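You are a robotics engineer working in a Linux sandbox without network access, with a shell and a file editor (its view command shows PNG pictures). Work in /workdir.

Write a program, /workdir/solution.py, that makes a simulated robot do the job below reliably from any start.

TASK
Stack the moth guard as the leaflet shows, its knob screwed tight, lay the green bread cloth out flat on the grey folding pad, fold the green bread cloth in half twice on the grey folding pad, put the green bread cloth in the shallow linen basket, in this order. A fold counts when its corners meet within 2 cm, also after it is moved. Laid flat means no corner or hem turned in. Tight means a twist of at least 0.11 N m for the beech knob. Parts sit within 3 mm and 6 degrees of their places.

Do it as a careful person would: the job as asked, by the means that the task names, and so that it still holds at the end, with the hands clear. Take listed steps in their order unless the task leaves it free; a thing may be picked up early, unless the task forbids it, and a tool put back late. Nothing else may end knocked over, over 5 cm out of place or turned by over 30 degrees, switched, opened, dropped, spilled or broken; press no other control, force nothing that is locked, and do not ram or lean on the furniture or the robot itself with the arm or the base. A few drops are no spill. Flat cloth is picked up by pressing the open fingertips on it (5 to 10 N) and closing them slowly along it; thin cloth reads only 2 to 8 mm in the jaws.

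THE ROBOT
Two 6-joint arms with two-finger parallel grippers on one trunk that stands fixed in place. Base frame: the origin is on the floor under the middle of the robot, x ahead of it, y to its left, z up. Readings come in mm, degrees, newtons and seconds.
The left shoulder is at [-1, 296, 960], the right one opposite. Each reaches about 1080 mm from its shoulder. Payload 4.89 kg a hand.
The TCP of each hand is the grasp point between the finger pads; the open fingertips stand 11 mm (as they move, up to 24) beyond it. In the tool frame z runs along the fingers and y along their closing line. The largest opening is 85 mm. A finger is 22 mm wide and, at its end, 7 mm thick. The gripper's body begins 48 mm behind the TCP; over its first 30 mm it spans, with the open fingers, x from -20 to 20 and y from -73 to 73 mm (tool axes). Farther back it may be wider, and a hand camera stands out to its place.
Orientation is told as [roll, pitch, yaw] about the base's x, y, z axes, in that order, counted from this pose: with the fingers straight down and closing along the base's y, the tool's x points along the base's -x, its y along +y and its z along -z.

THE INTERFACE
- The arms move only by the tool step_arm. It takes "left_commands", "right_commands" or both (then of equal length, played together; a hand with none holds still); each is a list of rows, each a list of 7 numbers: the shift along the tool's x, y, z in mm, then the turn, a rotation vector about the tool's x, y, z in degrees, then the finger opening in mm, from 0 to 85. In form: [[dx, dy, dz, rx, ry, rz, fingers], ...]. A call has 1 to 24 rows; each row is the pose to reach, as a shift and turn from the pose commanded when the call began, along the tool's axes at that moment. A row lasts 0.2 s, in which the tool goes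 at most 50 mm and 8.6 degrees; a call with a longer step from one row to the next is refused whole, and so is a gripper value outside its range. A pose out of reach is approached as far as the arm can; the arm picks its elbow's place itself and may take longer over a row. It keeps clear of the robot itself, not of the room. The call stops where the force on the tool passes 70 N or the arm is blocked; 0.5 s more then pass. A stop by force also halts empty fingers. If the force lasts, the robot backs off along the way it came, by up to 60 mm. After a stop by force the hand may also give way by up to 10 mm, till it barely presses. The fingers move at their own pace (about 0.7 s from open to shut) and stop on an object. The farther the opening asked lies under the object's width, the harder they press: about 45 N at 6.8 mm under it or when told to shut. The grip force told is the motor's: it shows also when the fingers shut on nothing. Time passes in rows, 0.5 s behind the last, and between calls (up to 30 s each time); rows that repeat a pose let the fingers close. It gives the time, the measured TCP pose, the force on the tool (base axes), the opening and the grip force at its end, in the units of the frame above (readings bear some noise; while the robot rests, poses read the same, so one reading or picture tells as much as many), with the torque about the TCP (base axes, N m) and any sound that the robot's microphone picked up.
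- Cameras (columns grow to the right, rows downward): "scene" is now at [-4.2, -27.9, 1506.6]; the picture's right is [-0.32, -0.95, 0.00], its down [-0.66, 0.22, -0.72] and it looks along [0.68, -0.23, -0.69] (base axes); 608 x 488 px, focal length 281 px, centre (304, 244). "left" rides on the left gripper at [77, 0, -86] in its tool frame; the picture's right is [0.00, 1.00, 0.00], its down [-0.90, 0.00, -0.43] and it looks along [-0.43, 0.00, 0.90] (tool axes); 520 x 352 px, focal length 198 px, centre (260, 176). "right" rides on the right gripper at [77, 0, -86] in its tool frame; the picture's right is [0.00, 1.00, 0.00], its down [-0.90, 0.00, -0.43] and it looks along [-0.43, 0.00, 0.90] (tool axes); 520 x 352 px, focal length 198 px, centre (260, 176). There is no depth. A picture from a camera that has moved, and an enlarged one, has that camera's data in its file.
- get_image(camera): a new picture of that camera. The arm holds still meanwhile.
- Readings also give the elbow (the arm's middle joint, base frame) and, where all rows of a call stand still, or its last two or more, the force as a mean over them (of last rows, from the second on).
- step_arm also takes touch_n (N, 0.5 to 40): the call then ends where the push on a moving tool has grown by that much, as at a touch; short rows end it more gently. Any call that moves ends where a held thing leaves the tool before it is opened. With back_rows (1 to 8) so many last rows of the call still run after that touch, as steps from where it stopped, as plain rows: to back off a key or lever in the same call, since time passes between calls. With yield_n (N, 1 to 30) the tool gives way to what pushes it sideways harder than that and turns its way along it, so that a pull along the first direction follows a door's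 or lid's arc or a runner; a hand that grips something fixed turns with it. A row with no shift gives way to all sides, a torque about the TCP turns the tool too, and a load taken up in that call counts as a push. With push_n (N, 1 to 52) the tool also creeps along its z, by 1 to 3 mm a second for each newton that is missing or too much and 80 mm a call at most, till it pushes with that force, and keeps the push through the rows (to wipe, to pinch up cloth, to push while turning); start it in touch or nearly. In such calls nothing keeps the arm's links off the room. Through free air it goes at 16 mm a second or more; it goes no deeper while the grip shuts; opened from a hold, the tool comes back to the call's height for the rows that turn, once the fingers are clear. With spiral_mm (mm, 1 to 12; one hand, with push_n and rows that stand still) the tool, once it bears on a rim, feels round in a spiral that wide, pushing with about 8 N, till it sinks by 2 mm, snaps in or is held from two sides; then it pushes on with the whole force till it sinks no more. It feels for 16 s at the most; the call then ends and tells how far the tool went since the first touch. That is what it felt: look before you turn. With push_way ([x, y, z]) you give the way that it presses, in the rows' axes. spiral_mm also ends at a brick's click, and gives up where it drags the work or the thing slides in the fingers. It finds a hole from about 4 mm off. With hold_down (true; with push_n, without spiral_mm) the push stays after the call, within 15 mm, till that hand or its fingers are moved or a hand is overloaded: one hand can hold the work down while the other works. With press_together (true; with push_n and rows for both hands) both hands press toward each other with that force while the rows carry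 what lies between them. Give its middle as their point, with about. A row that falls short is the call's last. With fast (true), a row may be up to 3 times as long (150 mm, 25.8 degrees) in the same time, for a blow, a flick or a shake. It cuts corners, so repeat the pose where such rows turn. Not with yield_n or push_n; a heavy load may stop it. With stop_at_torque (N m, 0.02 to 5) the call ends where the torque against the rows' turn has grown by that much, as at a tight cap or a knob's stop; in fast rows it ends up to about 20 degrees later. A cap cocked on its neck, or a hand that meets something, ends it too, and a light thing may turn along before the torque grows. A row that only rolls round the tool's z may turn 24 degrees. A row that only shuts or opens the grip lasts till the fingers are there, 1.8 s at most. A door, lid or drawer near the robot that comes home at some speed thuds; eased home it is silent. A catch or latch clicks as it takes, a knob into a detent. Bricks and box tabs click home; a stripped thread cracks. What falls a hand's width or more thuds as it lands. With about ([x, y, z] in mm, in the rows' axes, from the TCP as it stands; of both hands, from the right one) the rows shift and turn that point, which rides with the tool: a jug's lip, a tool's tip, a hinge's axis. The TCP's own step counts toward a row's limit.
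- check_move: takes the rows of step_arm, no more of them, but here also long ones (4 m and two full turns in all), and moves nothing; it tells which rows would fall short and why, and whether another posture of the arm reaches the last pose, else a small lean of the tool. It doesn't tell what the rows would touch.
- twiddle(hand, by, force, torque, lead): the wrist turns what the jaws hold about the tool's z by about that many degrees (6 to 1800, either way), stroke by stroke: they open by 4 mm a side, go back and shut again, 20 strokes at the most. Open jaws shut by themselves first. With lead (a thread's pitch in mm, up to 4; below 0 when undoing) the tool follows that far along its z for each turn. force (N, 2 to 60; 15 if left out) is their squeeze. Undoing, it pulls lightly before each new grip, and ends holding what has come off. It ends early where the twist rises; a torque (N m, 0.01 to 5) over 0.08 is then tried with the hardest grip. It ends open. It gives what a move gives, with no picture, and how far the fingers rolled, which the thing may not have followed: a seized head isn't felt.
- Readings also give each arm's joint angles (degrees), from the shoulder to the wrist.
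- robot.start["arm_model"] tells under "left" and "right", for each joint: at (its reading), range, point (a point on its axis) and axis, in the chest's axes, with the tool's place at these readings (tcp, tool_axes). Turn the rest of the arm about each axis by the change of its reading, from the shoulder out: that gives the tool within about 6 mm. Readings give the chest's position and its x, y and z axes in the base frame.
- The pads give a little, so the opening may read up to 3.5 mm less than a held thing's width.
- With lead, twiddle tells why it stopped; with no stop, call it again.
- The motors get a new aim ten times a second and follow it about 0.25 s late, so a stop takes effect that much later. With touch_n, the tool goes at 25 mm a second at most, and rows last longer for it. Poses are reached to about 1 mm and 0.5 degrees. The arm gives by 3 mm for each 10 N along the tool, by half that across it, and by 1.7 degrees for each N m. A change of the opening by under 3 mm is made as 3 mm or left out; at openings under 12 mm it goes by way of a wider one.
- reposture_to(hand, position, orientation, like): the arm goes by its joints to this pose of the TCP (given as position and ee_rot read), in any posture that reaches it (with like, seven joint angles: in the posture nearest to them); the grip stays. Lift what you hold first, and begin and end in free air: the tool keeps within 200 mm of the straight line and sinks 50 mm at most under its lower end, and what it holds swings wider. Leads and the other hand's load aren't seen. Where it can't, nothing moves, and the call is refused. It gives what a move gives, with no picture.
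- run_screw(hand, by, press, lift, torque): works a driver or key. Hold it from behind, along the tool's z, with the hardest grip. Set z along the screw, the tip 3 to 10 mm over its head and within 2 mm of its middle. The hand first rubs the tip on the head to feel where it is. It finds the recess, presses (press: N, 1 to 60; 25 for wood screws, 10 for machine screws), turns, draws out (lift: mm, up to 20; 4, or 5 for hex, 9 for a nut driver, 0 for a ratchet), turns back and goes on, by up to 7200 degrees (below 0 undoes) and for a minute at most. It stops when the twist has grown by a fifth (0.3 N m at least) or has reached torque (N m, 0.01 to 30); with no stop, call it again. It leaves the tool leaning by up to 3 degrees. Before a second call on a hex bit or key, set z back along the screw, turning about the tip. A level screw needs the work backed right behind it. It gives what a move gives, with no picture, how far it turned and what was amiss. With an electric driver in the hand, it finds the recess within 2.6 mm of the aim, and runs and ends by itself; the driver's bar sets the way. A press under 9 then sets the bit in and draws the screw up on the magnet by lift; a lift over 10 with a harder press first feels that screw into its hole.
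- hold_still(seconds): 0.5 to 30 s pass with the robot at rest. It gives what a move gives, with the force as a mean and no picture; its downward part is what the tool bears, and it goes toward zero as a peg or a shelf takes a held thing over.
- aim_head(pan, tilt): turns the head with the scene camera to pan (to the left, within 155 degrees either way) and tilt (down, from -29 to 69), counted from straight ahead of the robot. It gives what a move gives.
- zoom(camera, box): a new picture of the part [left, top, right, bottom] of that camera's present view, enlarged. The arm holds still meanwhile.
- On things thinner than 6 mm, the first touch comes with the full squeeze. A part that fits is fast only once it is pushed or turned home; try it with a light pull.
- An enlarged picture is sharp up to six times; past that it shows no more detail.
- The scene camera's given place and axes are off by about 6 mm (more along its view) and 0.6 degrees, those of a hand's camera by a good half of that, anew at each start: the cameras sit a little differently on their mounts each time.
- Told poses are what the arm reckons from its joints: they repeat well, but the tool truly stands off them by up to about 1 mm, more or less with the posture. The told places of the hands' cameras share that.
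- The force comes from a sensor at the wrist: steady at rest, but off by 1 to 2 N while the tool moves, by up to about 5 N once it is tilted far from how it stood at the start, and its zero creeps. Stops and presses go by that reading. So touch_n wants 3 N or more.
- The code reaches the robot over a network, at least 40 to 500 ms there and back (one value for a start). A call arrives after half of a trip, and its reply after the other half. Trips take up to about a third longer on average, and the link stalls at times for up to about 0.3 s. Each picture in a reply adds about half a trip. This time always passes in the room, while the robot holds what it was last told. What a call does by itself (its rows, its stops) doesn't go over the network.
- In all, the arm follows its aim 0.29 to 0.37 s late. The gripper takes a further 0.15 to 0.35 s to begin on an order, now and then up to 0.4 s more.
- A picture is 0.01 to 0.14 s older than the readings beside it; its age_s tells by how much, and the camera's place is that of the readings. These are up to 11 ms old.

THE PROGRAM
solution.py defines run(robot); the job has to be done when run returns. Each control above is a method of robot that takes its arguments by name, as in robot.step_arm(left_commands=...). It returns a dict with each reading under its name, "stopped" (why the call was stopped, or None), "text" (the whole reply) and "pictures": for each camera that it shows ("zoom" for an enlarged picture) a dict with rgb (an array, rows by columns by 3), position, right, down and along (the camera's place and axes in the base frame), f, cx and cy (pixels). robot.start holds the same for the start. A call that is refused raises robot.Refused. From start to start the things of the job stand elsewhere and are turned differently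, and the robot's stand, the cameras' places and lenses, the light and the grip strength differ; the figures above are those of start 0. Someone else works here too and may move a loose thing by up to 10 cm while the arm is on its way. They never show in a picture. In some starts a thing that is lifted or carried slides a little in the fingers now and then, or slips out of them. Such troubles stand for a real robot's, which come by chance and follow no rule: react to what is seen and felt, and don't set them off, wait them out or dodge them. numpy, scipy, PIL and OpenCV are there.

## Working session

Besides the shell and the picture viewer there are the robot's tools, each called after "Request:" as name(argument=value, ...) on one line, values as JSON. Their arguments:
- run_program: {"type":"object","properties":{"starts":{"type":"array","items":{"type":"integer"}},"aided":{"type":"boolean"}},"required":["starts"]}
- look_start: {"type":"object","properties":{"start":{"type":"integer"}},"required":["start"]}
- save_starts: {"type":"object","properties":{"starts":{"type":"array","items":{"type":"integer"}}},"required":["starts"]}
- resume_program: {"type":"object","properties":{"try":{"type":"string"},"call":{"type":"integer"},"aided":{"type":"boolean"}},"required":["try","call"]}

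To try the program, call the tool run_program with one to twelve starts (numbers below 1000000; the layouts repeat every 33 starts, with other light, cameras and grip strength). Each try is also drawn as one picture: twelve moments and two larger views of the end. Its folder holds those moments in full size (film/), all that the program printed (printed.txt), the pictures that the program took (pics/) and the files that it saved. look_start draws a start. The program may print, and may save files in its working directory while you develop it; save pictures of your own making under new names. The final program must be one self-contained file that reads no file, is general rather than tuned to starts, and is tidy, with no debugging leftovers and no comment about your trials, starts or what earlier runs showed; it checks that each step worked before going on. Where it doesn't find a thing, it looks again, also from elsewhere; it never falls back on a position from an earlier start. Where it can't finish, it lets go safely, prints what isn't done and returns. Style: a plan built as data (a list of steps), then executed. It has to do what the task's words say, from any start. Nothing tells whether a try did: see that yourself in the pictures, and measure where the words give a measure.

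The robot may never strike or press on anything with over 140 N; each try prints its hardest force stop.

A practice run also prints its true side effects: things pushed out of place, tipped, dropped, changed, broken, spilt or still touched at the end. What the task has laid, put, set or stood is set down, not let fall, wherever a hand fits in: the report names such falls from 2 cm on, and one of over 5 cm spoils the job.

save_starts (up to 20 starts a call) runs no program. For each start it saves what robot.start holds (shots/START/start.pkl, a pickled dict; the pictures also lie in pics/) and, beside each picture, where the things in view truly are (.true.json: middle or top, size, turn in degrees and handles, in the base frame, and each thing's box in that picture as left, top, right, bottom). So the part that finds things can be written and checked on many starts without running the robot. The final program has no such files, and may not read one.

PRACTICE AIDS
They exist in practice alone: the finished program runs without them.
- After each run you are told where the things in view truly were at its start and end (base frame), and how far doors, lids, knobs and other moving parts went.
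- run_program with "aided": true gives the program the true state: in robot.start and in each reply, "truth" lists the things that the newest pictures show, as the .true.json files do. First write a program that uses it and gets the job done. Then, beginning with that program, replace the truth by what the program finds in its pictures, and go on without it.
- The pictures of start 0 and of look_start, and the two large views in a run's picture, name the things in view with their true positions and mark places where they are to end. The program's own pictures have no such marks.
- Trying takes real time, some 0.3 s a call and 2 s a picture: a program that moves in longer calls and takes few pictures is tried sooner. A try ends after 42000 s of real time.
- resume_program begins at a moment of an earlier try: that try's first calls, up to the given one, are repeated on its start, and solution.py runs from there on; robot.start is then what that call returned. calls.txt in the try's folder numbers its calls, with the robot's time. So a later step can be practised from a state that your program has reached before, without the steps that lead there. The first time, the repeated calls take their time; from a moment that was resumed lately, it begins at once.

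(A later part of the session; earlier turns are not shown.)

```bash
cd /workdir; ls -R runs/004_start0; cat runs/004_start0/calls.txt; head -c 1500 runs/004_start0/printed.txt
```

```text
runs/004_start0:
calls.txt
film
film.png
pics
printed.txt
solution.py

runs/004_start0/film:
00_0s.png
01_0s.png
02_0s.png
03_0s.png
04_0s.png
05_0s.png
06_3s.png
07_3s.png
08_3s.png
09_3s.png
10_3s.png
11_3s.png

runs/004_start0/pics:
000_left.json
000_left.png
000_right.json
000_right.png
000_scene.json
000_scene.png
001_zoom.json
001_zoom.png
002_zoom.json
002_zoom.png
003_zoom.json
003_zoom.png
004_zoom.json
004_zoom.png
005_zoom.json
005_zoom.png
007_left.json
007_left.png
1 0.1 s zoom
2 0.4 s zoom
3 0.7 s zoom
4 1.0 s zoom
5 1.2 s zoom
6 2.4 s step_arm
7 2.6 s get_image
8 2.9 s check_move
['stopped', 'text', 'time_s', 'left_position', 'left_ee_rot', 'left_wrist_force', 'left_moment', 'left_grip_width', 'left_grip_force', 'left_joint angles', 'left_elbow', 'right_position', 'right_ee_rot', 'right_wrist_force', 'right_moment', 'right_grip_width', 'right_grip_force', 'right_joint angles', 'right_elbow', 'chest position', 'chest axes', 'head pan, tilt', 'truth', 'pictures', 'arm_model']
[{'name': 'moth guard foot', 'centre': [761.0, -116.0, 822.0], 'size': [65.0, 65.0, 142.0], 'yaw': -96.0, 'tilt': 0, 'foot_top_z': [751.0, 893.0]}, {'name': 'cedar ring', 'centre': [662.0, 85.0, 754.0], 'size': [48.0, 48.0, 13.0], 'yaw': 116.0, 'tilt': 15, 'foot_top_z': [739.0, 769.0]}, {'name': 'lavender capsule', 'centre': [777.0, -36.0, 761.0], 'size': [40.0, 40.0, 21.0], 'yaw': -61.0, 'tilt': 0, 'foot_top_z': [751.0, 772.0]}, {'name': 'cedar ring', 'centre': [609.0, -9.0, 754.0], 'size': [48.0, 48.0, 13.0], 'yaw': -119.0, 'tilt': 14, 'foot_top_z': [740.0, 768.0]}, {'name': 'lavender capsule', 'centre':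 [892.0, 15.0, 761.0], 'size': [40.0, 40.0, 21.0], 'yaw': -96.0, 'tilt': 0, 'foot_top_z': [751.0, 772.0]}, {'name': 'cedar ring', 'centre': [740.0, 32.0, 757.0], 'size': [48.0, 48.0, 13.0], 'yaw': -96.0, 'tilt': 0, 'foot_top_z': [751.0, 764.0]}, {'name': 'lavender capsule', 'centre': [906.0, -79.0, 761.0], 'size': [40.0, 40.0, 21.0], 'yaw': -84.0, 'tilt': 0, 'foot_top_z': [751.0, 772.0]}, {'name': 'cedar ring', 'centre': [674.0, -121.0, 757.0], 'size': [48.0, 48.0, 13.0], 'yaw': 6
```

View /workdir/runs/004_start0/pics/001_zoom.png

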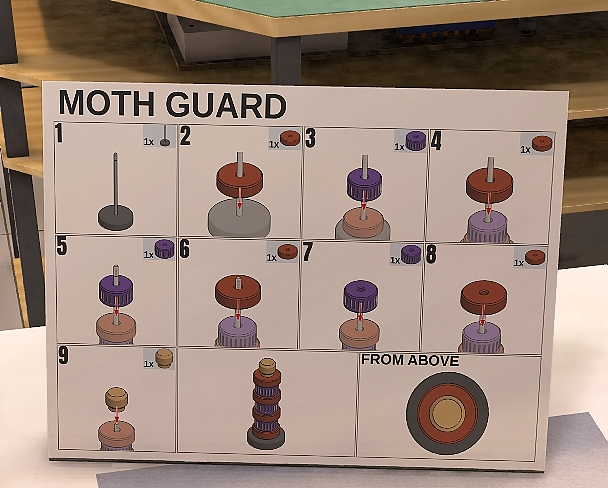

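View /workdir/runs/004_start0/pics/002_zoom.png

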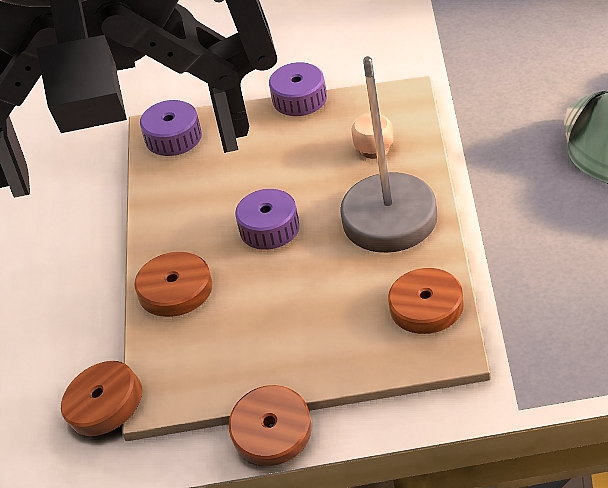

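View /workdir/runs/004_start0/pics/003_zoom.png

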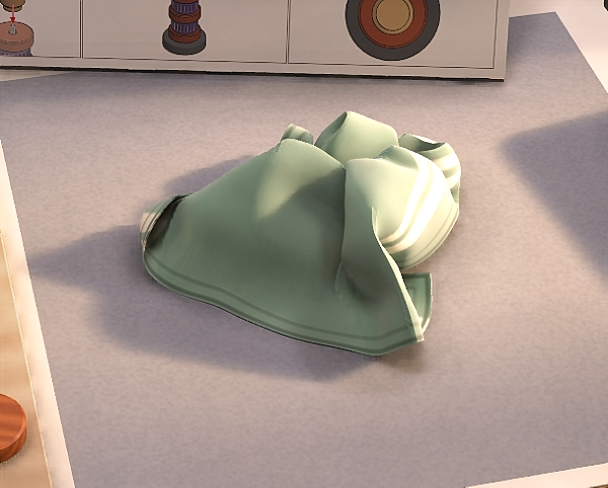

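View /workdir/runs/004_start0/pics/004_zoom.png

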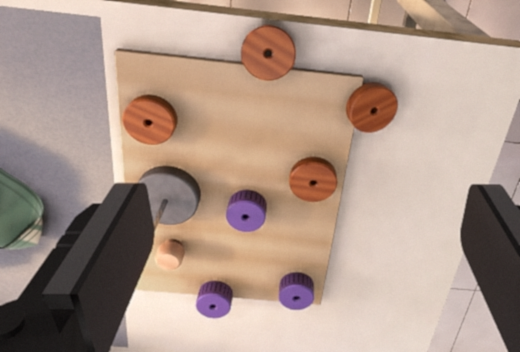

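View /workdir/runs/004_start0/film.png

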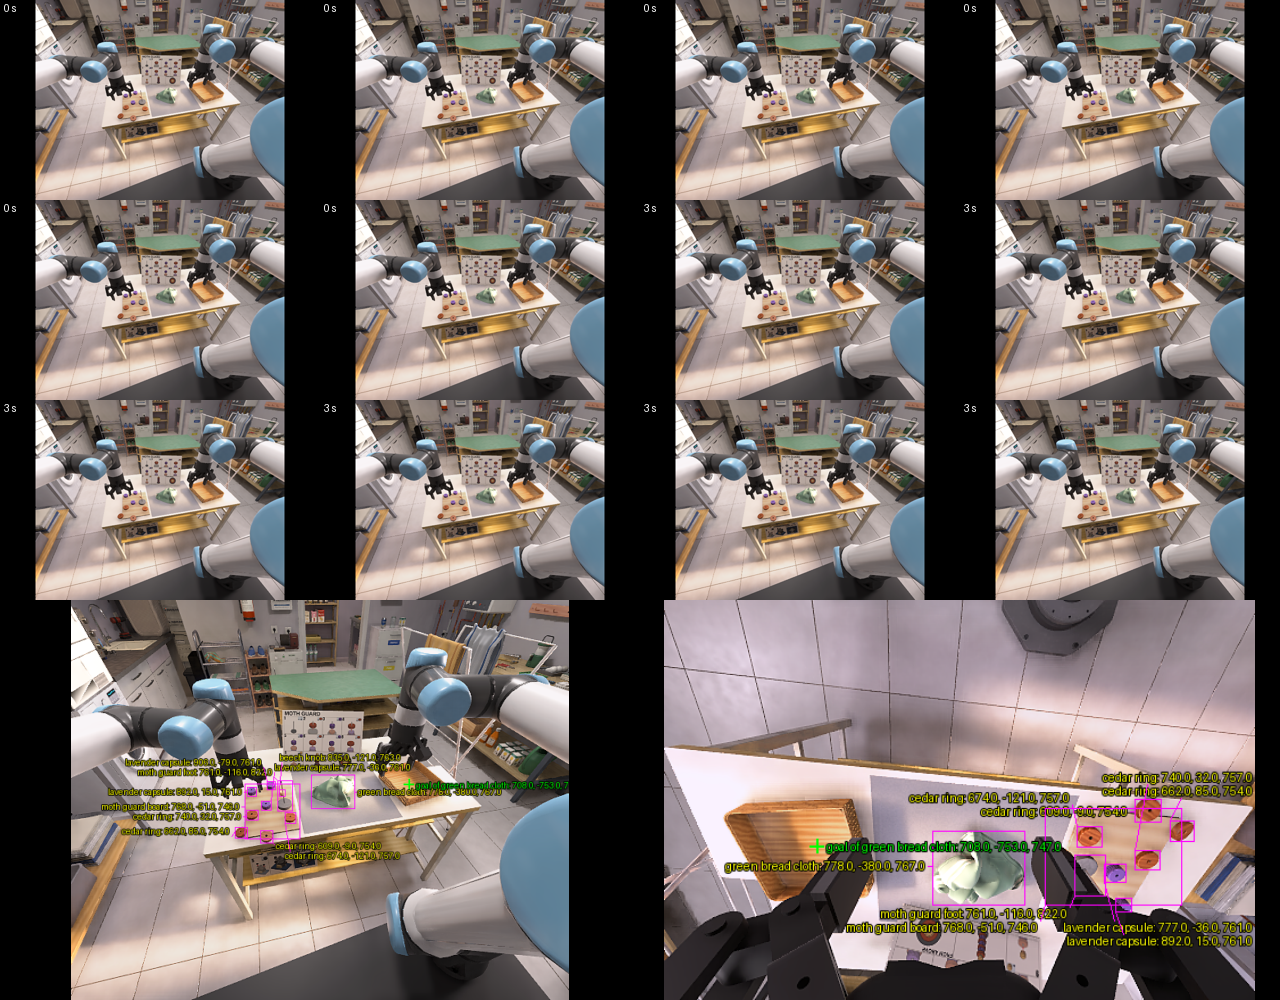

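Request:
save_starts(starts=[33,44,66,77,110,57,90,1001])

```text
shots/33: start.pkl, pics/000_scene.true.json, pics/000_right.true.json, pics/000_left.true.json
shots/44: start.pkl, pics/000_scene.true.json, pics/000_right.true.json, pics/000_left.true.json
shots/66: start.pkl, pics/000_scene.true.json, pics/000_right.true.json, pics/000_left.true.json
shots/77: start.pkl, pics/000_scene.true.json, pics/000_right.true.json, pics/000_left.true.json
shots/110: start.pkl, pics/000_scene.true.json, pics/000_right.true.json, pics/000_left.true.json
shots/57: start.pkl, pics/000_scene.true.json, pics/000_right.true.json, pics/000_left.true.json
shots/90: start.pkl, pics/000_scene.true.json, pics/000_right.true.json, pics/000_left.true.json
shots/1001: start.pkl, pics/000_scene.true.json, pics/000_right.true.json, pics/000_left.true.json
```

```bash
cd /workdir
python3 - <<'E'
import json,pickle
import numpy as np, cv2
for s in [0,33,66,11,44,77,110,1001,24,57,90]:
    T={}
    for c in ['scene','left','right']:
        for x in json.load(open(f'shots/{s}/pics/000_{c}.true.json'))['things']:
            T[(x['name'],tuple(x.get('centre',x.get('top'))))]=x
    print(s,[(k[0][-4:],[int(v) for v in k[1]],x.get('size',[0])[0],x.get('tilt')) for k,x in sorted(T.items()) if k[0][-4:] in('knob','foot','loth','sule')],[x['own_corners'] for x in T.values() if 'own_corners' in x])
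ims=[]
for s in range(33):
    d=pickle.load(open(f'shots/{s}/start.pkl','rb'))
    p=d['pictures']['scene']
    c=[x for x in json.load(open(f'shots/{s}/pics/000_scene.true.json'))['things'] if 'cloth' in x['name']][0]['centre']
    X=np.array([c[0]+260,c[1]+20,860.])-p['position']; z=X@p['along']; u=p['cx']+p['f']*X@p['right']/z; v=p['cy']+p['f']*X@p['down']/z
    h=p['f']/z*260
    ims.append(cv2.resize(p['rgb'][int(v-h*.75):int(v+h*.75),int(u-h):int(u+h)],(240,180),interpolation=cv2.INTER_CUBIC))
ims+= [ims[0]*0]*3
im=np.vstack([np.hstack(ims[i:i+6]) for i in range(0,36,6)])
cv2.imwrite('view/a.png',im[...,::-1])
E
```

```text
0 [('knob', [835, -121, 763], 29.0, 0), ('loth', [778, -380, 767], 0, None), ('sule', [777, -36, 761], 40.0, 0), ('sule', [892, 15, 761], 40.0, 0), ('sule', [906, -79, 761], 40.0, 0), ('foot', [761, -116, 822], 65.0, 0)] [[[874.0, -388.0, 757.0], [796.0, -458.0, 743.0], [716.0, -422.0, 754.0], [815.0, -299.0, 773.0]]]
33 [('knob', [835, -121, 763], 29.0, 0), ('loth', [778, -380, 767], 0, None), ('sule', [777, -36, 761], 40.0, 0), ('sule', [892, 15, 761], 40.0, 0), ('sule', [906, -79, 761], 40.0, 0), ('foot', [761, -116, 822], 65.0, 0)] [[[874.0, -388.0, 757.0], [796.0, -458.0, 743.0], [716.0, -422.0, 754.0], [815.0, -299.0, 773.0]]]
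66 [('knob', [835, -121, 763], 29.0, 0), ('loth', [778, -380, 767], 0, None), ('sule', [777, -36, 761], 40.0, 0), ('sule', [892, 15, 761], 40.0, 0), ('sule', [906, -79, 761], 40.0, 0), ('foot', [761, -116, 822], 65.0, 0)] [[[874.0, -388.0, 757.0], [796.0, -458.0, 743.0], [716.0, -422.0, 754.0], [815.0, -299.0, 773.0]]]
11 [('knob', [968, -34, 756], 31.0, 72), ('loth', [820, -290, 761], 0, None), ('sule', [760, 56, 761], 44.0, 0), ('sule', [834, 128, 761], 44.0, 0), ('sule', [858, 66, 761], 44.0, 0), ('foot', [804, -21, 827], 71.0, 0)] [[[949.0, -280.0, 743.0], [878.0, -359.0, 742.0], [701.0, -314.0, 742.0], [809.0, -113.0, 774.0]]]
44 [('knob', [968, -34, 756], 31.0, 72), ('loth', [820, -290, 761], 0, None), ('sule', [760, 56, 761], 44.0, 0), ('sule', [834, 128, 761], 44.0, 0), ('sule', [858, 66, 761], 44.0, 0), ('foot', [804, -21, 827], 71.0, 0)] [[[949.0, -280.0, 743.0], [878.0, -359.0, 742.0], [701.0, -314.0, 742.0], [809.0, -113.0, 774.0]]]
77 [('knob', [968, -34, 756], 31.0, 72), ('loth', [820, -290, 761], 0, None), ('sule', [760, 56, 761], 44.0, 0), ('sule', [834, 128, 761], 44.0, 0), ('sule', [858, 66, 761], 44.0, 0), ('foot', [804, -21, 827], 71.0, 0)] [[[949.0, -280.0, 743.0], [878.0, -359.0, 742.0], [701.0, -314.0, 742.0], [809.0, -113.0, 774.0]]]
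110 [('knob', [968, -34, 756], 31.0, 72), ('loth', [820, -290, 761], 0, None), ('sule', [760, 56, 761], 44.0, 0), ('sule', [834, 128, 761], 44.0, 0), ('sule', [858, 66, 761], 44.0, 0), ('foot', [804, -21, 827], 71.0, 0)] [[[949.0, -280.0, 743.0], [878.0, -359.0, 742.0], [701.0, -314.0, 742.0], [809.0, -113.0, 774.0]]]
1001 [('knob', [968, -34, 756], 31.0, 72), ('loth', [820, -290, 761], 0, None), ('sule', [760, 56, 761], 44.0, 0), ('sule', [834, 128, 761], 44.0, 0), ('sule', [858, 66, 761], 44.0, 0), ('foot', [804, -21, 827], 71.0, 0)] [[[949.0, -280.0, 743.0], [878.0, -359.0, 742.0], [701.0, -314.0, 742.0], [809.0, -113.0, 774.0]]]
24 [('knob', [872, 89, 764], 31.0, 0), ('loth', [831, -159, 770], 0, None), ('sule', [814, 250, 763], 43.0, 0), ('sule', [878, 247, 763], 43.0, 0), ('sule', [939, 147, 761], 43.0, 21), ('foot', [768, 97, 828], 70.0, 0)] [[[913.0, -141.0, 757.0], [854.0, -226.0, 744.0], [730.0, -217.0, 744.0], [853.0, -87.0, 781.0]]]
57 [('knob', [872, 90, 764], 31.0, 0), ('loth', [831, -159, 770], 0, None), ('sule', [814, 250, 763], 43.0, 0), ('sule', [878, 247, 763], 43.0, 0), ('sule', [939, 147, 761], 43.0, 21), ('foot', [768, 97, 828], 70.0, 0)] [[[913.0, -140.0, 757.0], [854.0, -225.0, 744.0], [730.0, -217.0, 744.0], [853.0, -86.0, 781.0]]]
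90 [('knob', [872, 89, 764], 31.0, 0), ('loth', [831, -159, 770], 0, None), ('sule', [814, 250, 763], 43.0, 0), ('sule', [878, 247, 763], 43.0, 0), ('sule', [939, 147, 761], 43.0, 21), ('foot', [768, 97, 828], 70.0, 0)] [[[913.0, -141.0, 757.0], [854.0, -226.0, 744.0], [730.0, -217.0, 744.0], [853.0, -87.0, 781.0]]]
```

View /workdir/view/a.png

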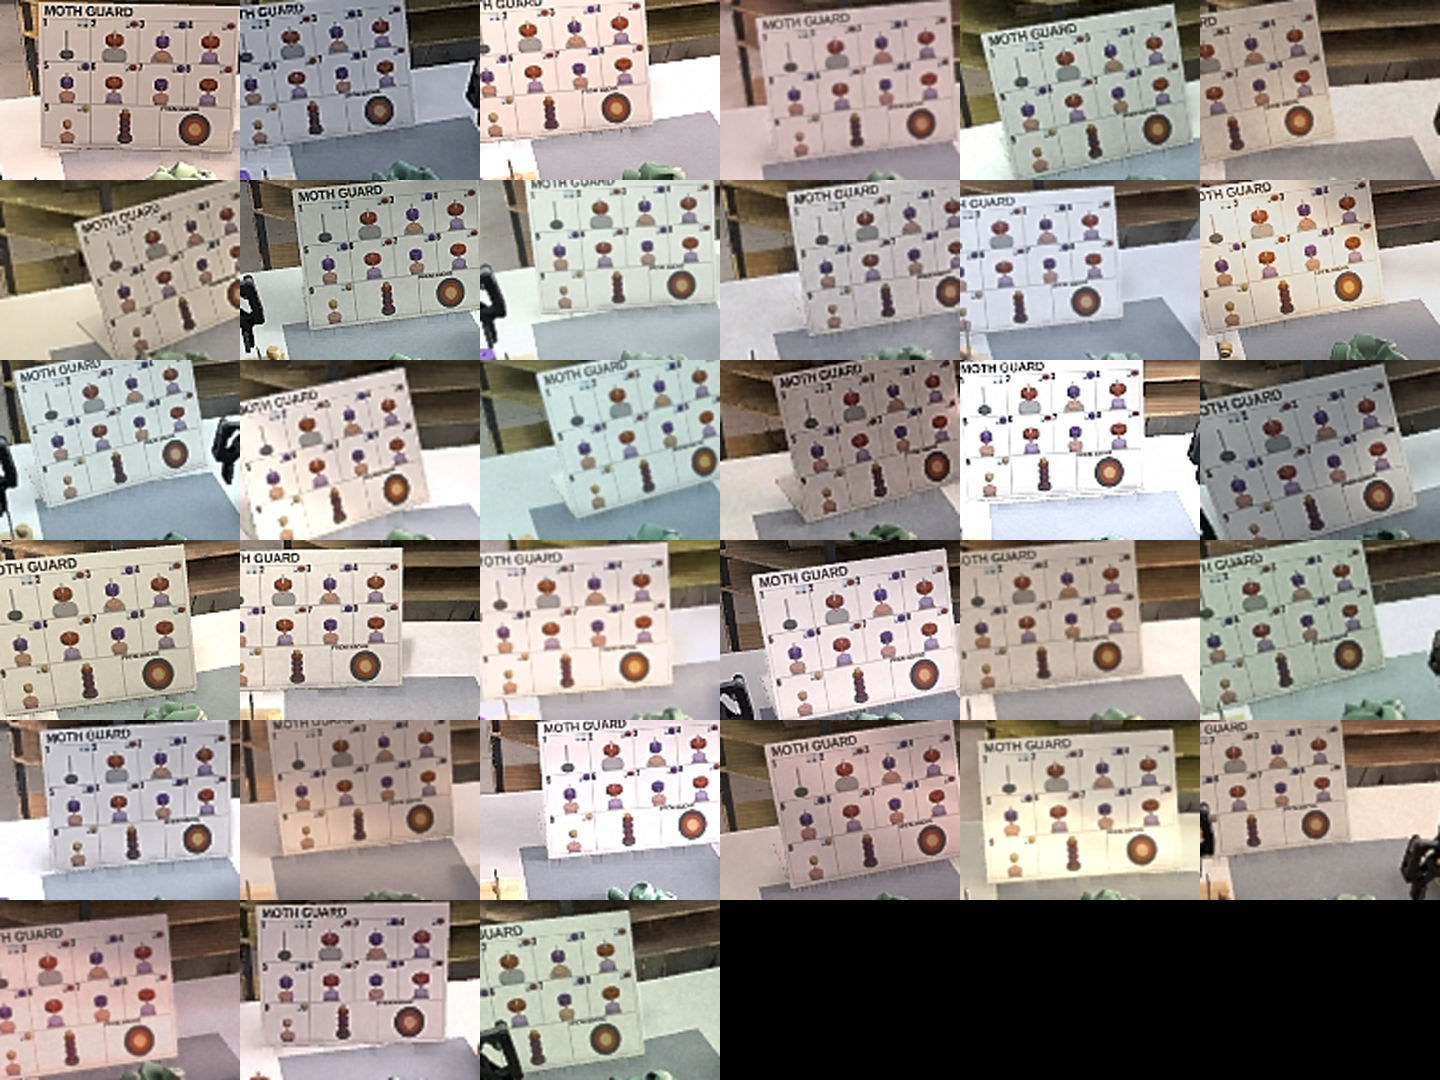

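```bash
cd /workdir; mkdir -p src exp; cat > src/a_base.py <<'E'
import math

import cv2
import numpy as np
from scipy import ndimage
from scipy.optimize import least_squares
from scipy.spatial.transform import Rotation

UP = np.array([0.0, 0.0, 1.0])
FINGERS_DOWN = np.diag([-1.0, 1.0, -1.0])
HANDS = ("left", "right")


class Trouble(Exception):
    """A step cannot be finished."""


# ---------------------------------------------------------------- geometry

def unit(v):
    v = np.asarray(v, float)
    return v / max(np.linalg.norm(v), 1e-9)


def norm(v):
    return float(np.linalg.norm(v))


def at_height(p, z):
    return np.array([p[0], p[1], z], float)


def heading(deg):
    return np.array([math.cos(math.radians(deg)), math.sin(math.radians(deg)), 0.0])


def bearing(v):
    return math.degrees(math.atan2(v[1], v[0]))


def wrap(deg, period=360.0):
    return (deg + period / 2) % period - period / 2


def turn(axis, deg):
    return Rotation.from_rotvec(unit(axis) * deg, degrees=True).as_matrix()


def turn_vector(matrix):
    return Rotation.from_matrix(matrix).as_rotvec(degrees=True)


def tool_axes(yaw, lean=0.0, toward=None):
    """Fingers down and turned by yaw, then leaned so that they point toward a bearing."""
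    axes = turn(UP, yaw) @ FINGERS_DOWN
    if lean:
        axes = turn(np.cross(heading(yaw if toward is None else toward), UP), lean) @ axes
    return axes


class Picture:
    """A camera picture with its pinhole model."""

    def __init__(self, data):
        self.rgb = np.ascontiguousarray(data["rgb"])
        self.position = np.array(data["position"], float)
        self.axes = np.array([unit(data[k]) for k in ("right", "down", "along")])
        self.f = float(data["f"])
        self.centre = np.array([data["cx"], data["cy"]], float) - 0.5
        self.size = np.array(self.rgb.shape[1::-1])

    def pixel(self, points):
        local = (np.asarray(points, float) - self.position) @ self.axes.T
        return self.centre + self.f * local[..., :2] / np.maximum(local[..., 2:], 1e-3)

    def ray(self, pixels):
        flat = (np.asarray(pixels, float) - self.centre) / self.f
        rays = np.concatenate([flat, np.ones_like(flat[..., :1])], -1) @ self.axes
        return rays / np.linalg.norm(rays, axis=-1, keepdims=True)

    def on_plane(self, pixels, z):
        rays = self.ray(pixels)
        return self.position + rays * (z - self.position[2]) / rays[..., 2:]


# ---------------------------------------------------------------- the arms

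class Reach:
    """Inverse kinematics of one arm in the posture that it starts in."""

    def __init__(self, model, chest):
        point, axis = np.array(model["point"], float), np.array(model["axis"], float)
        self.base = point[0] + chest
        self.range = np.array(model["range"], float)
        across = unit(axis[1])
        flat = lambda v: v - across * (v @ across)
        self.upper, self.fore = norm(flat(point[3] - point[1])), norm(flat(point[4] - point[3]))
        self.offset = (point[5] - point[0]) @ across
        self.side = np.sign(self.offset)
        tcp, along = np.array(model["tcp"], float), np.array(model["tool_axes"], float)[2]
        self.hand = (tcp - point[5]) @ along
        self.wrist = abs((tcp - point[5]) @ unit(axis[5]))

    def solve(self, p, axes):
        """The spare reach in mm and the joint angles, with the places of the wrist."""
        centre = p - self.hand * axes[:, 2]
        d = centre - self.base
        radius = max(norm(d[:2]), abs(self.offset) + 1)
        azimuth = bearing(d) - math.degrees(math.asin(self.offset / radius))
        out, across = heading(azimuth), heading(azimuth + 90)
        w = unit(np.cross(axes[:, 2], across))
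        joint = centre - self.wrist * w
        x, z = (joint - self.base) @ out, joint[2] - self.base[2]
        span = math.hypot(x, z)
        cosine = (span ** 2 - self.upper ** 2 - self.fore ** 2) / (2 * self.upper * self.fore)
        elbow = math.acos(np.clip(cosine, -1, 1))
        inner = math.atan2(self.fore * math.sin(elbow), self.upper + self.fore * math.cos(elbow))
        shoulder = 90 - math.degrees(math.atan2(z, x) + inner)
        pitch = shoulder + math.degrees(elbow) + math.degrees(math.atan2(w[2], w @ out))
        roll = 90 - self.side * math.degrees(math.asin(np.clip(axes[:, 2] @ across, -1, 1)))
        spin = self.side * math.degrees(math.atan2(w @ axes[:, 1], -w @ axes[:, 0]))
        angles = np.array([self.side * azimuth, shoulder, 0, math.degrees(elbow), pitch, roll, spin])
        return self.upper + self.fore - span, angles, centre, joint - self.offset * across

    def margin(self, p, axes):
        """How comfortably a pose is reached; below zero it is not."""
        spare, angles, _, _ = self.solve(np.asarray(p, float), axes)
        room = np.minimum(angles - self.range[:, 0], self.range[:, 1] - angles)[[0, 1, 4, 5, 6]]
        return min(spare - 6, 3 * (room.min() - 6), 3 * (66 - abs(angles[5] - 90)))


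class Body:
    """The robot's controls in terms of poses in the base frame."""

    def __init__(self, robot):
        self.robot = robot
        self.state = dict(robot.start)
        chest = np.array(self.state["chest position"], float)
        self.reach = {h: Reach(self.state["arm_model"][h], chest) for h in HANDS}
        self.aim = {h: self.pose(h) for h in HANDS}
        self.opening = {h: min(85.0, self.width(h)) for h in HANDS}

    def pose(self, hand):
        angles = self.state[hand + "_ee_rot"]
        axes = Rotation.from_euler("xyz", angles, degrees=True).as_matrix() @ FINGERS_DOWN
        return np.array(self.state[hand + "_position"], float), axes

    def width(self, hand):
        return float(self.state[hand + "_grip_width"])

    def force(self, hand):
        return np.array(self.state[hand + "_wrist_force"], float)

    def call(self, name, **arguments):
        reply = getattr(self.robot, name)(**arguments)
        self.state.update(reply)
        return reply

    def play(self, poses, **options):
        """One call: poses maps a hand to its rows (position, axes, opening)."""
        for hand, rows in poses.items():
            p0, axes0 = self.aim[hand]
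            options[hand + "_commands"] = [
                [round(float(v), 3) for v in (*(axes0.T @ (p - p0)), *turn_vector(axes0.T @ axes), opening)]
                for p, axes, opening in rows]
        reply = self.call("step_arm", **options)
        bent = reply["stopped"] or any(k in options for k in ("push_n", "yield_n"))
        for hand, rows in poses.items():
            p, axes, self.opening[hand] = rows[-1]
            here, facing = self.pose(hand)
            astray = norm(here - p) > 4 or norm(turn_vector(facing.T @ axes)) > 2
            self.aim[hand] = (here, facing) if bent or astray else (np.array(p, float), axes)
        return reply

    def travel(self, ways, pace=45.0, spin=8.0, **options):
        """Moves hands together through waypoints (position, axes, opening); None keeps a value."""
        last = {h: (*self.aim[h], self.opening[h]) for h in ways}
        rows = {h: [] for h in ways}
        for leg in range(max(map(len, ways.values()))):
            goal = {h: tuple(old if new is None else new for old, new in zip(last[h], way[min(leg, len(way) - 1)]))
                    for h, way in ways.items()}
            swing = {h: turn_vector(last[h][1].T @ goal[h][1]) for h in ways}
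            count = max(1, *(math.ceil(max(norm(goal[h][0] - last[h][0]) / pace, norm(swing[h]) / spin) - 1e-6)
                             for h in ways))
            for h in ways:
                for t in np.arange(1, count + 1) / count:
                    rows[h].append((last[h][0] + t * (goal[h][0] - last[h][0]),
                                    last[h][1] @ Rotation.from_rotvec(t * swing[h], degrees=True).as_matrix(),
                                    goal[h][2]))
            last = goal
        total = len(next(iter(rows.values())))
        chunk = math.ceil(total / math.ceil(total / 24))
        for first in range(0, total, chunk):
            reply = self.play({h: r[first:first + chunk] for h, r in rows.items()}, **options)
            if reply["stopped"] or any(norm(self.pose(h)[0] - r[first:first + chunk][-1][0]) > 12
                                       for h, r in rows.items()):
                break
        return reply

    def go(self, hand, p=None, axes=None, opening=None, **options):
        return self.travel({hand: [(p, axes, opening)]}, **options)

    def look(self, camera):
        return Picture(self.call("get_image", camera=camera)["pictures"][camera])
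E
cat > src/dev.py <<'E'

# ---- dev helpers
import time as _time, os as _os
_T0=_time.time()
def say(*a):
    print(f"[{_time.time()-_T0:6.1f}]",*[np.round(x,1).tolist() if isinstance(x,(np.ndarray,list,tuple)) and not any(isinstance(y,(str,dict)) or y is None for y in x) else (round(x,2) if isinstance(x,float) else x) for x in a],flush=True)
def truth(b,name):
    return [t for t in b.state.get('truth',[]) if t['name']==name]
def brief(b,h,tag=''):
    s=b.state
    say(tag,'t',s['time_s'],h,'p',s[h+'_position'],'aim',b.aim[h][0],'rot',s[h+'_ee_rot'],'F',s[h+'_wrist_force'],'w',s[h+'_grip_width'],'gf',s[h+'_grip_force'],'stop',s['stopped'], [k+': '+str(v) for k,v in [l.split(': ',1) if ': ' in l else (l,'') for l in s['text'].split('\n')] if not k.startswith(('left_','right_','chest','head','time_s','left joints','right joints'))])
def cloth(b,tag=''):
    for t in truth(b,'green bread cloth'):
        c=np.array(t['own_corners'])
        say(tag,'cloth open',t['lies_open'],'top',t['top_z'],'corners',c.astype(int),'sides',[norm(c[i]-c[(i+1)%4]) for i in range(4)])
        return c
def zoom_at(b,cam,ref,p,half):
    c=ref.pixel(p); h=ref.f*half/((np.array(p)-ref.position)@ref.axes[2]); asp=ref.size[0]/ref.size[1]
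    box=[c[0]-h*asp,c[1]-h,c[0]+h*asp,c[1]+h]
    box=[float(np.clip(v,0,ref.size[i%2])) for i,v in enumerate(box)]
    return Picture(b.call('zoom',camera=cam,box=box)['pictures']['zoom'])
E
cat > tools/mk.sh <<'E'
#!/bin/bash
# usage: mk.sh file...   (concatenates into solution.py)
cd /workdir; cat "$@" > solution.py; python3 -m py_compile solution.py
E
chmod +x tools/mk.sh
cat > tools/mont.py <<'E'
import sys,glob,cv2,numpy as np,os
# mont.py cols width files...
cols=int(sys.argv[1]); w=int(sys.argv[2]); fs=sys.argv[3:]
ims=[]
h=int(w*0.8)
for f in fs:
    im=cv2.imread(f); s=min(w/im.shape[1],h/im.shape[0]); im=cv2.resize(im,None,fx=s,fy=s,interpolation=cv2.INTER_AREA)
    o=np.zeros((h,w,3),np.uint8); o[:im.shape[0],:im.shape[1]]=im[:h,:w]
    t=os.path.basename(f)[:-4]
    cv2.putText(o,t,(3,14),0,0.45,(0,0,0),3); cv2.putText(o,t,(3,14),0,0.45,(0,255,255),1)
    ims.append(o)
while len(ims)%cols: ims.append(ims[0]*0)
cv2.imwrite('/workdir/view/a.png',np.vstack([np.hstack(ims[i:i+cols]) for i in range(0,len(ims),cols)]))
E
cat > exp/e1.py <<'E'
def run(robot):
    b=Body(robot)
    ref=Picture(robot.start['pictures']['scene'])
    for h in HANDS:
        say(h,b.reach[h].solve(*b.pose(h))[1],b.state[h+'_joint angles'])
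    c=cloth(b)
    b.go('left',np.array([560,150,1100.]),tool_axes(20,25,-40))
    brief(b,'left'); say(b.reach['left'].solve(*b.pose('left'))[1],b.state['left_joint angles'])
    k=c[2]
    ctr=np.array(truth(b,'green bread cloth')[0]['centre'])
    b.go('right',at_height(k,950),tool_axes(20,25,-40))
    brief(b,'right'); say(b.reach['right'].solve(*b.pose('right'))[1],b.state['right_joint angles'])
    b.look('right')
    g=k+unit(at_height(ctr-k,0))*20
    b.go('right',at_height(g,830),tool_axes(0),40)
    b.look('right')
    brief(b,'right')
    b.go('right',at_height(g,740),touch_n=6,pace=10)
    brief(b,'right','touch')
    zoom_at(b,'scene',ref,g,150)
    p,R=b.aim['right']
    b.play({'right':[(p,R,o) for o in np.linspace(36,0,10)]+[(p,R,0)]*2},push_n=7)
    brief(b,'right','pinch')
    b.look('right')
    for z in (850,950,1050,1150,1250):
        b.go('right',at_height(g,z),pace=30)
        brief(b,'right','lift')
        zoom_at(b,'scene',ref,at_height(g,(z+740)/2),280); cloth(b)
    b.go('right',at_height(g+[120,0,0],900),pace=30)
    zoom_at(b,'scene',ref,at_height(g,800),280); cloth(b)
    b.go('right',at_height(g+[-80,0,0],780),pace=30)
    zoom_at(b,'scene',ref,at_height(g,800),280); cloth(b)
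    b.go('right',opening=60)
    b.go('right',at_height(g+[-80,0,0],1050))
    zoom_at(b,'scene',ref,at_height(g,800),280); cloth(b)
    b.look('right')
E
tools/mk.sh src/a_base.py src/dev.py exp/e1.py
```

```text
(no output)
```

Request:
run_program(starts=[11], aided=true)

```text
start 11: the program ran to its end; ended at 40 s after 27 calls; force stops 0; side effects: none; picture: runs/006_start11/film.png
truly, at the start (base frame, mm): moth guard foot middle [804.0, -21.0, 827.0], turned -86.0 degrees; cedar ring middle [652.0, 157.0, 755.0], turned 162.0 degrees; lavender capsule middle [834.0, 128.0, 761.0], turned -86.0 degrees; cedar ring middle [648.0, 53.0, 756.0], turned 2.0 degrees; lavender capsule middle [760.0, 56.0, 761.0], turned 78.0 degrees; cedar ring middle [939.0, 48.0, 757.0], turned -117.0 degrees; lavender capsule middle [858.0, 66.0, 761.0], turned -34.0 degrees; cedar ring middle [666.0, -44.0, 757.0], turned -56.0 degrees; beech knob middle [968.0, -34.0, 756.0], turned -100.0 degrees; green bread cloth middle [820.0, -290.0, 761.0], its own corners [[949.0, -280.0, 743.0], [878.0, -359.0, 742.0], [701.0, -314.0, 742.0], [809.0, -113.0, 774.0]], 36% lying open; grey folding pad top [853.0, -299.0, 741.0], turned -87.0 degrees; basket top [782.0, -666.0, 746.0], turned -89.0 degrees; shallow linen basket middle [782.0, -666.0, 764.0], turned -89.0 degrees; moth guard board middle [800.0, 45.0, 745.0], turned -86.0 degrees
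truly, at the end (base frame, mm): moth guard foot middle [804.0, -21.0, 827.0], turned -86.0 degrees; cedar ring middle [652.0, 157.0, 755.0], turned 162.0 degrees; lavender capsule middle [834.0, 128.0, 761.0], turned -86.0 degrees; cedar ring middle [648.0, 53.0, 756.0], turned 2.0 degrees; lavender capsule middle [760.0, 56.0, 761.0], turned 78.0 degrees; cedar ring middle [939.0, 48.0, 757.0], turned -117.0 degrees; lavender capsule middle [858.0, 66.0, 761.0], turned -34.0 degrees; cedar ring middle [666.0, -44.0, 757.0], turned -56.0 degrees; beech knob middle [968.0, -34.0, 756.0], turned -100.0 degrees; green bread cloth middle [751.0, -313.0, 763.0], its own corners [[807.0, -242.0, 742.0], [801.0, -350.0, 742.0], [642.0, -332.0, 748.0], [788.0, -371.0, 747.0]], 26% lying open; basket top [782.0, -666.0, 746.0], turned -89.0 degrees; moth guard board middle [800.0, 45.0, 745.0], turned -86.0 degrees
310.1, 766.6] rot [0.2, 0.1, 0.1] F [-0.6, -0.7, 2.6] w 40.3 gf 0.0 stop stopped in row 8 (right hand): the force on the tool changed by as much as was asked; the commanded pose now lies on the row's line, as far along as the tool got ["stopped in row 8 (right hand): the force on the tool changed by as much as was asked; the commanded pose now lies on the row's line, as far along as the tool got"]
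[  57.3] pinch t 18.2 right p [721.1, -310.0, 768.1] aim [721.1, -310.0, 768.1] rot [0.3, -0.3, 0.3] F [-0.1, 0.9, 7.2] w 4.0 gf 7.3 stop None []
[  64.9] lift t 19.9 right p [720.0, -310.0, 847.7] aim [720.6, -310.0, 850.0] rot [0.1, -0.2, 0.2] F [0.1, -0.5, -0.1] w 3.2 gf 5.3 stop None []
[  66.1]  cloth open 0.32 top 841.0 corners [[950, -281, 744], [878, -359, 742], [727, -296, 749], [774, -128, 775]] sides [106.2, 163.8, 176.4, 235.3]
[  72.3] lift t 21.7 right p [720.6, -309.9, 947.5] aim [720.6, -310.0, 950.0] rot [0.1, -0.2, 0.2] F [0.1, -0.3, 0.0] w 3.2 gf 4.6 stop None []
[  73.6]  cloth open 0.29 top 938.0 corners [[942, -314, 746], [874, -361, 742], [716, -310, 843], [646, -257, 745]] sides [82.8, 194.3, 131.6, 301.4]
[  80.0] lift t 23.5 right p [720.9, -308.8, 1047.3] aim [720.6, -310.0, 1050.0] rot [0.1, -0.2, 0.2] F [-0.2, -0.3, -0.1] w 3.2 gf 4.9 stop None []
[  81.4]  cloth open 0.17 top 1038.0 corners [[843, -206, 742], [724, -359, 742], [705, -304, 944], [698, -316, 790]] sides [193.8, 210.2, 154.6, 188.2]
[  87.5] lift t 25.4 right p [721.4, -308.2, 1147.7] aim [720.6, -310.0, 1150.0] rot [0.1, -0.2, 0.2] F [-0.1, -0.3, -0.5] w 3.2 gf 5.1 stop None []
[  88.9]  cloth open 0.1 top 1138.0 corners [[783, -263, 757], [736, -359, 841], [707, -306, 1043], [700, -319, 890]] sides [135.9, 210.8, 153.7, 166.5]
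[  95.1] lift t 27.2 right p [722.0, -307.5, 1247.9] aim [720.6, -310.0, 1250.0] rot [0.1, -0.2, 0.2] F [-0.2, -0.5, -0.2] w 3.2 gf 4.9 stop None []
[  96.1]  cloth open 0.1 top 1238.0 corners [[776, -258, 856], [734, -360, 941], [707, -306, 1144], [698, -323, 991]] sides [139.3, 211.8, 154.2, 168.9]
[ 111.6]  cloth open 0.16 top 890.0 corners [[813, -244, 742], [798, -342, 742], [834, -295, 795], [786, -341, 746]] sides [99.1, 79.5, 82.6, 100.8]
[ 127.4]  cloth open 0.24 top 818.0 corners [[807, -242, 742], [800, -346, 742], [684, -330, 742], [785, -372, 753]] sides [104.2, 117.1, 109.9, 132.3]
[ 142.6]  cloth open 0.26 top 815.0 corners [[807, -242, 742], [801, -350, 742], [642, -332, 748], [788, -371, 747]] sides [108.2, 160.1, 151.1, 130.5]
```

```bash
cd /workdir; head -c 1800 runs/006_start11/printed.txt; python3 tools/mont.py 4 400 $(ls runs/006_start11/pics/*.png | tail -n +4)
```

```text
[   0.0] left [21.7, 12.8, 0.0, 80.5, 93.4, 89.8, 21.6] [21.7, 12.8, 0.0, 80.4, 93.3, 89.9, 21.6]
[   0.0] right [-22.7, 2.7, 0.0, 94.2, 96.9, 90.0, -22.7] [-22.7, 2.7, 0.0, 94.2, 96.9, 90.0, -22.7]
[   0.0]  cloth open 0.36 top 809.0 corners [[949, -280, 743], [878, -359, 742], [701, -314, 742], [809, -113, 774]] sides [106.2, 182.6, 230.4, 220.1]
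[   1.2]  t 1.6 left p [560.2, 150.0, 1100.6] aim [560.0, 150.0, 1100.0] rot [-21.9, -12.1, 22.2] F [-0.7, 0.9, -0.1] w 85.1 gf 0.0 stop None []
[   1.2] [9.2, -3.0, 0.0, 107.9, 126.6, 77.5, 31.5] [9.2, -2.9, 0.0, 107.9, 126.6, 77.4, 31.4]
[   2.9]  t 3.7 right p [700.7, -314.3, 950.1] aim [701.0, -314.0, 950.0] rot [-21.9, -12.2, 22.3] F [-1.4, -1.4, 0.6] w 85.1 gf 0.0 stop None []
[   2.9] [3.8, 21.0, 0.0, 102.9, 142.5, 106.9, -19.0] [3.8, 21.0, 0.0, 102.9, 142.5, 106.9, -18.9]
[   5.4]  t 5.5 right p [720.7, -310.3, 830.6] aim [720.6, -310.0, 830.0] rot [0.0, 0.2, 0.0] F [-0.3, -0.3, 0.3] w 40.3 gf 0.1 stop None ['taken: ']
[  14.7] touch t 9.4 right p [721.4, -310.1, 766.6] aim [721.4, -310.1, 766.6] rot [0.2, 0.1, 0.1] F [-0.6, -0.7, 2.6] w 40.3 gf 0.0 stop stopped in row 8 (right hand): the force on the tool changed by as much as was asked; the commanded pose now lies on the row's line, as far along as the tool got ["stopped in row 8 (right hand): the force on the tool changed by as much as was asked; the commanded pose now lies on the row's line, as far along as the tool got"]
[  57.3] pinch t 18.2 right p [721.1, -310.0, 768.1] aim [721.1, -310.0, 768.1] rot [0.3, -0.3, 0.3] F [-0.1, 0.9, 7.2] w 4.0 gf 7.3 stop None []
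[  64.9] lift t 19.9 right p [720.0, -310.0, 847.7] aim [720.6, -310.0, 850.0] rot [0.1, -0.2, 0.2] F [0.1, -0.5, -0.1] w 3.2 gf 5.3 stop None []
[  66.1]  cloth open 0.32 top 841.0 corners [[950, -281,
```

View /workdir/view/a.png

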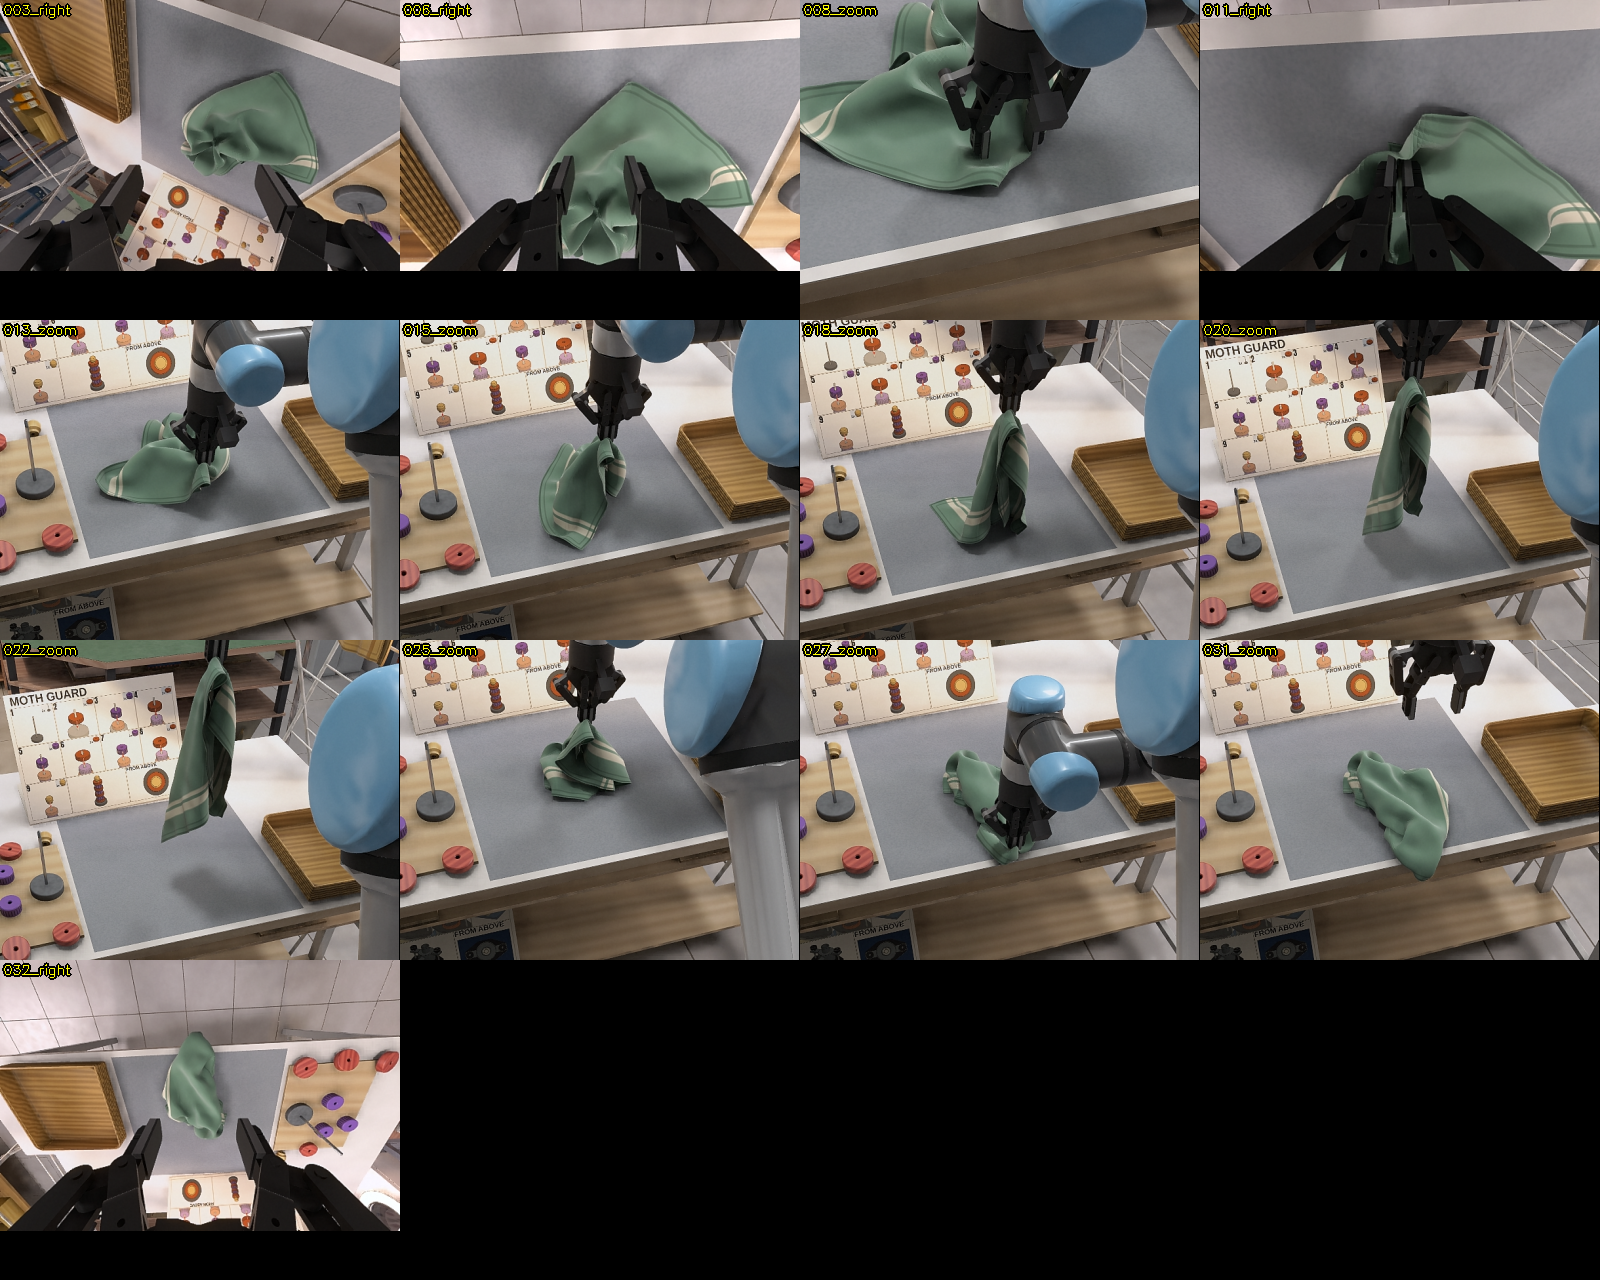

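```bash
cd /workdir; cat > exp/e2.py <<'E'
def pinch(b,h,g,z0,axes,op=36):
    b.travel({h:[(at_height(g,z0+120),axes,op),(at_height(g,z0+36),axes,op)]})
    b.go(h,at_height(g,z0+15),touch_n=5,pace=7)
    brief(b,h,'touch')
    p,R=b.aim[h]
    b.play({h:[(p,R,o) for o in (op*0.5,0)]},push_n=7)
    brief(b,h,'pinch')
def run(robot):
    b=Body(robot)
    ref=Picture(robot.start['pictures']['scene'])
    c=cloth(b)
    ctr=np.array(truth(b,'green bread cloth')[0]['centre'])
    z0=truth(b,'moth guard foot')[0]['foot_top_z'][0]-9
    mid=at_height(ctr,z0)
    b.travel({'left':[(np.array([430,60,1000.]),tool_axes(-45,55),85)],'right':[(at_height(ctr,z0+250),tool_axes(0),50)]})
    g=ctr
    for it in range(3):
        pinch(b,'right',g,z0,tool_axes(0),50 if it==0 else 36)
        b.go('right',at_height(mid+[-40,0,0],z0+530))
        zoom_at(b,'scene',ref,at_height(mid,z0+280),300); c=cloth(b,'hang')
        b.look('left')
        if it:
            b.go('right',axes=tool_axes(-70),spin=20/2.4)
            zoom_at(b,'scene',ref,at_height(mid,z0+280),300); c=cloth(b,'hang')
            b.look('left')
        p=b.aim['right'][0]
        low=c[np.argmin(c[:,2])]; H=p[2]-low[2]
        d=heading(-90); s=mid-d*180+[-50,0,0]
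        b.travel({'right':[(at_height(s,z0+H+5),None,None),(at_height(s+d*(H-60),z0+45),None,None)]},pace=40)
        b.go('right',opening=50)
        b.travel({'right':[(b.aim['right'][0]+[0,0,100],None,None),(at_height(mid+[-50,0,0],z0+260),tool_axes(0,-20),85)]})
        pic=b.look('right'); c=cloth(b,'laid')
        k=c[np.argmax(c[:,1])]
        g=k+d*22
E
tools/mk.sh src/a_base.py src/dev.py exp/e2.py
```

```text
(no output)
```

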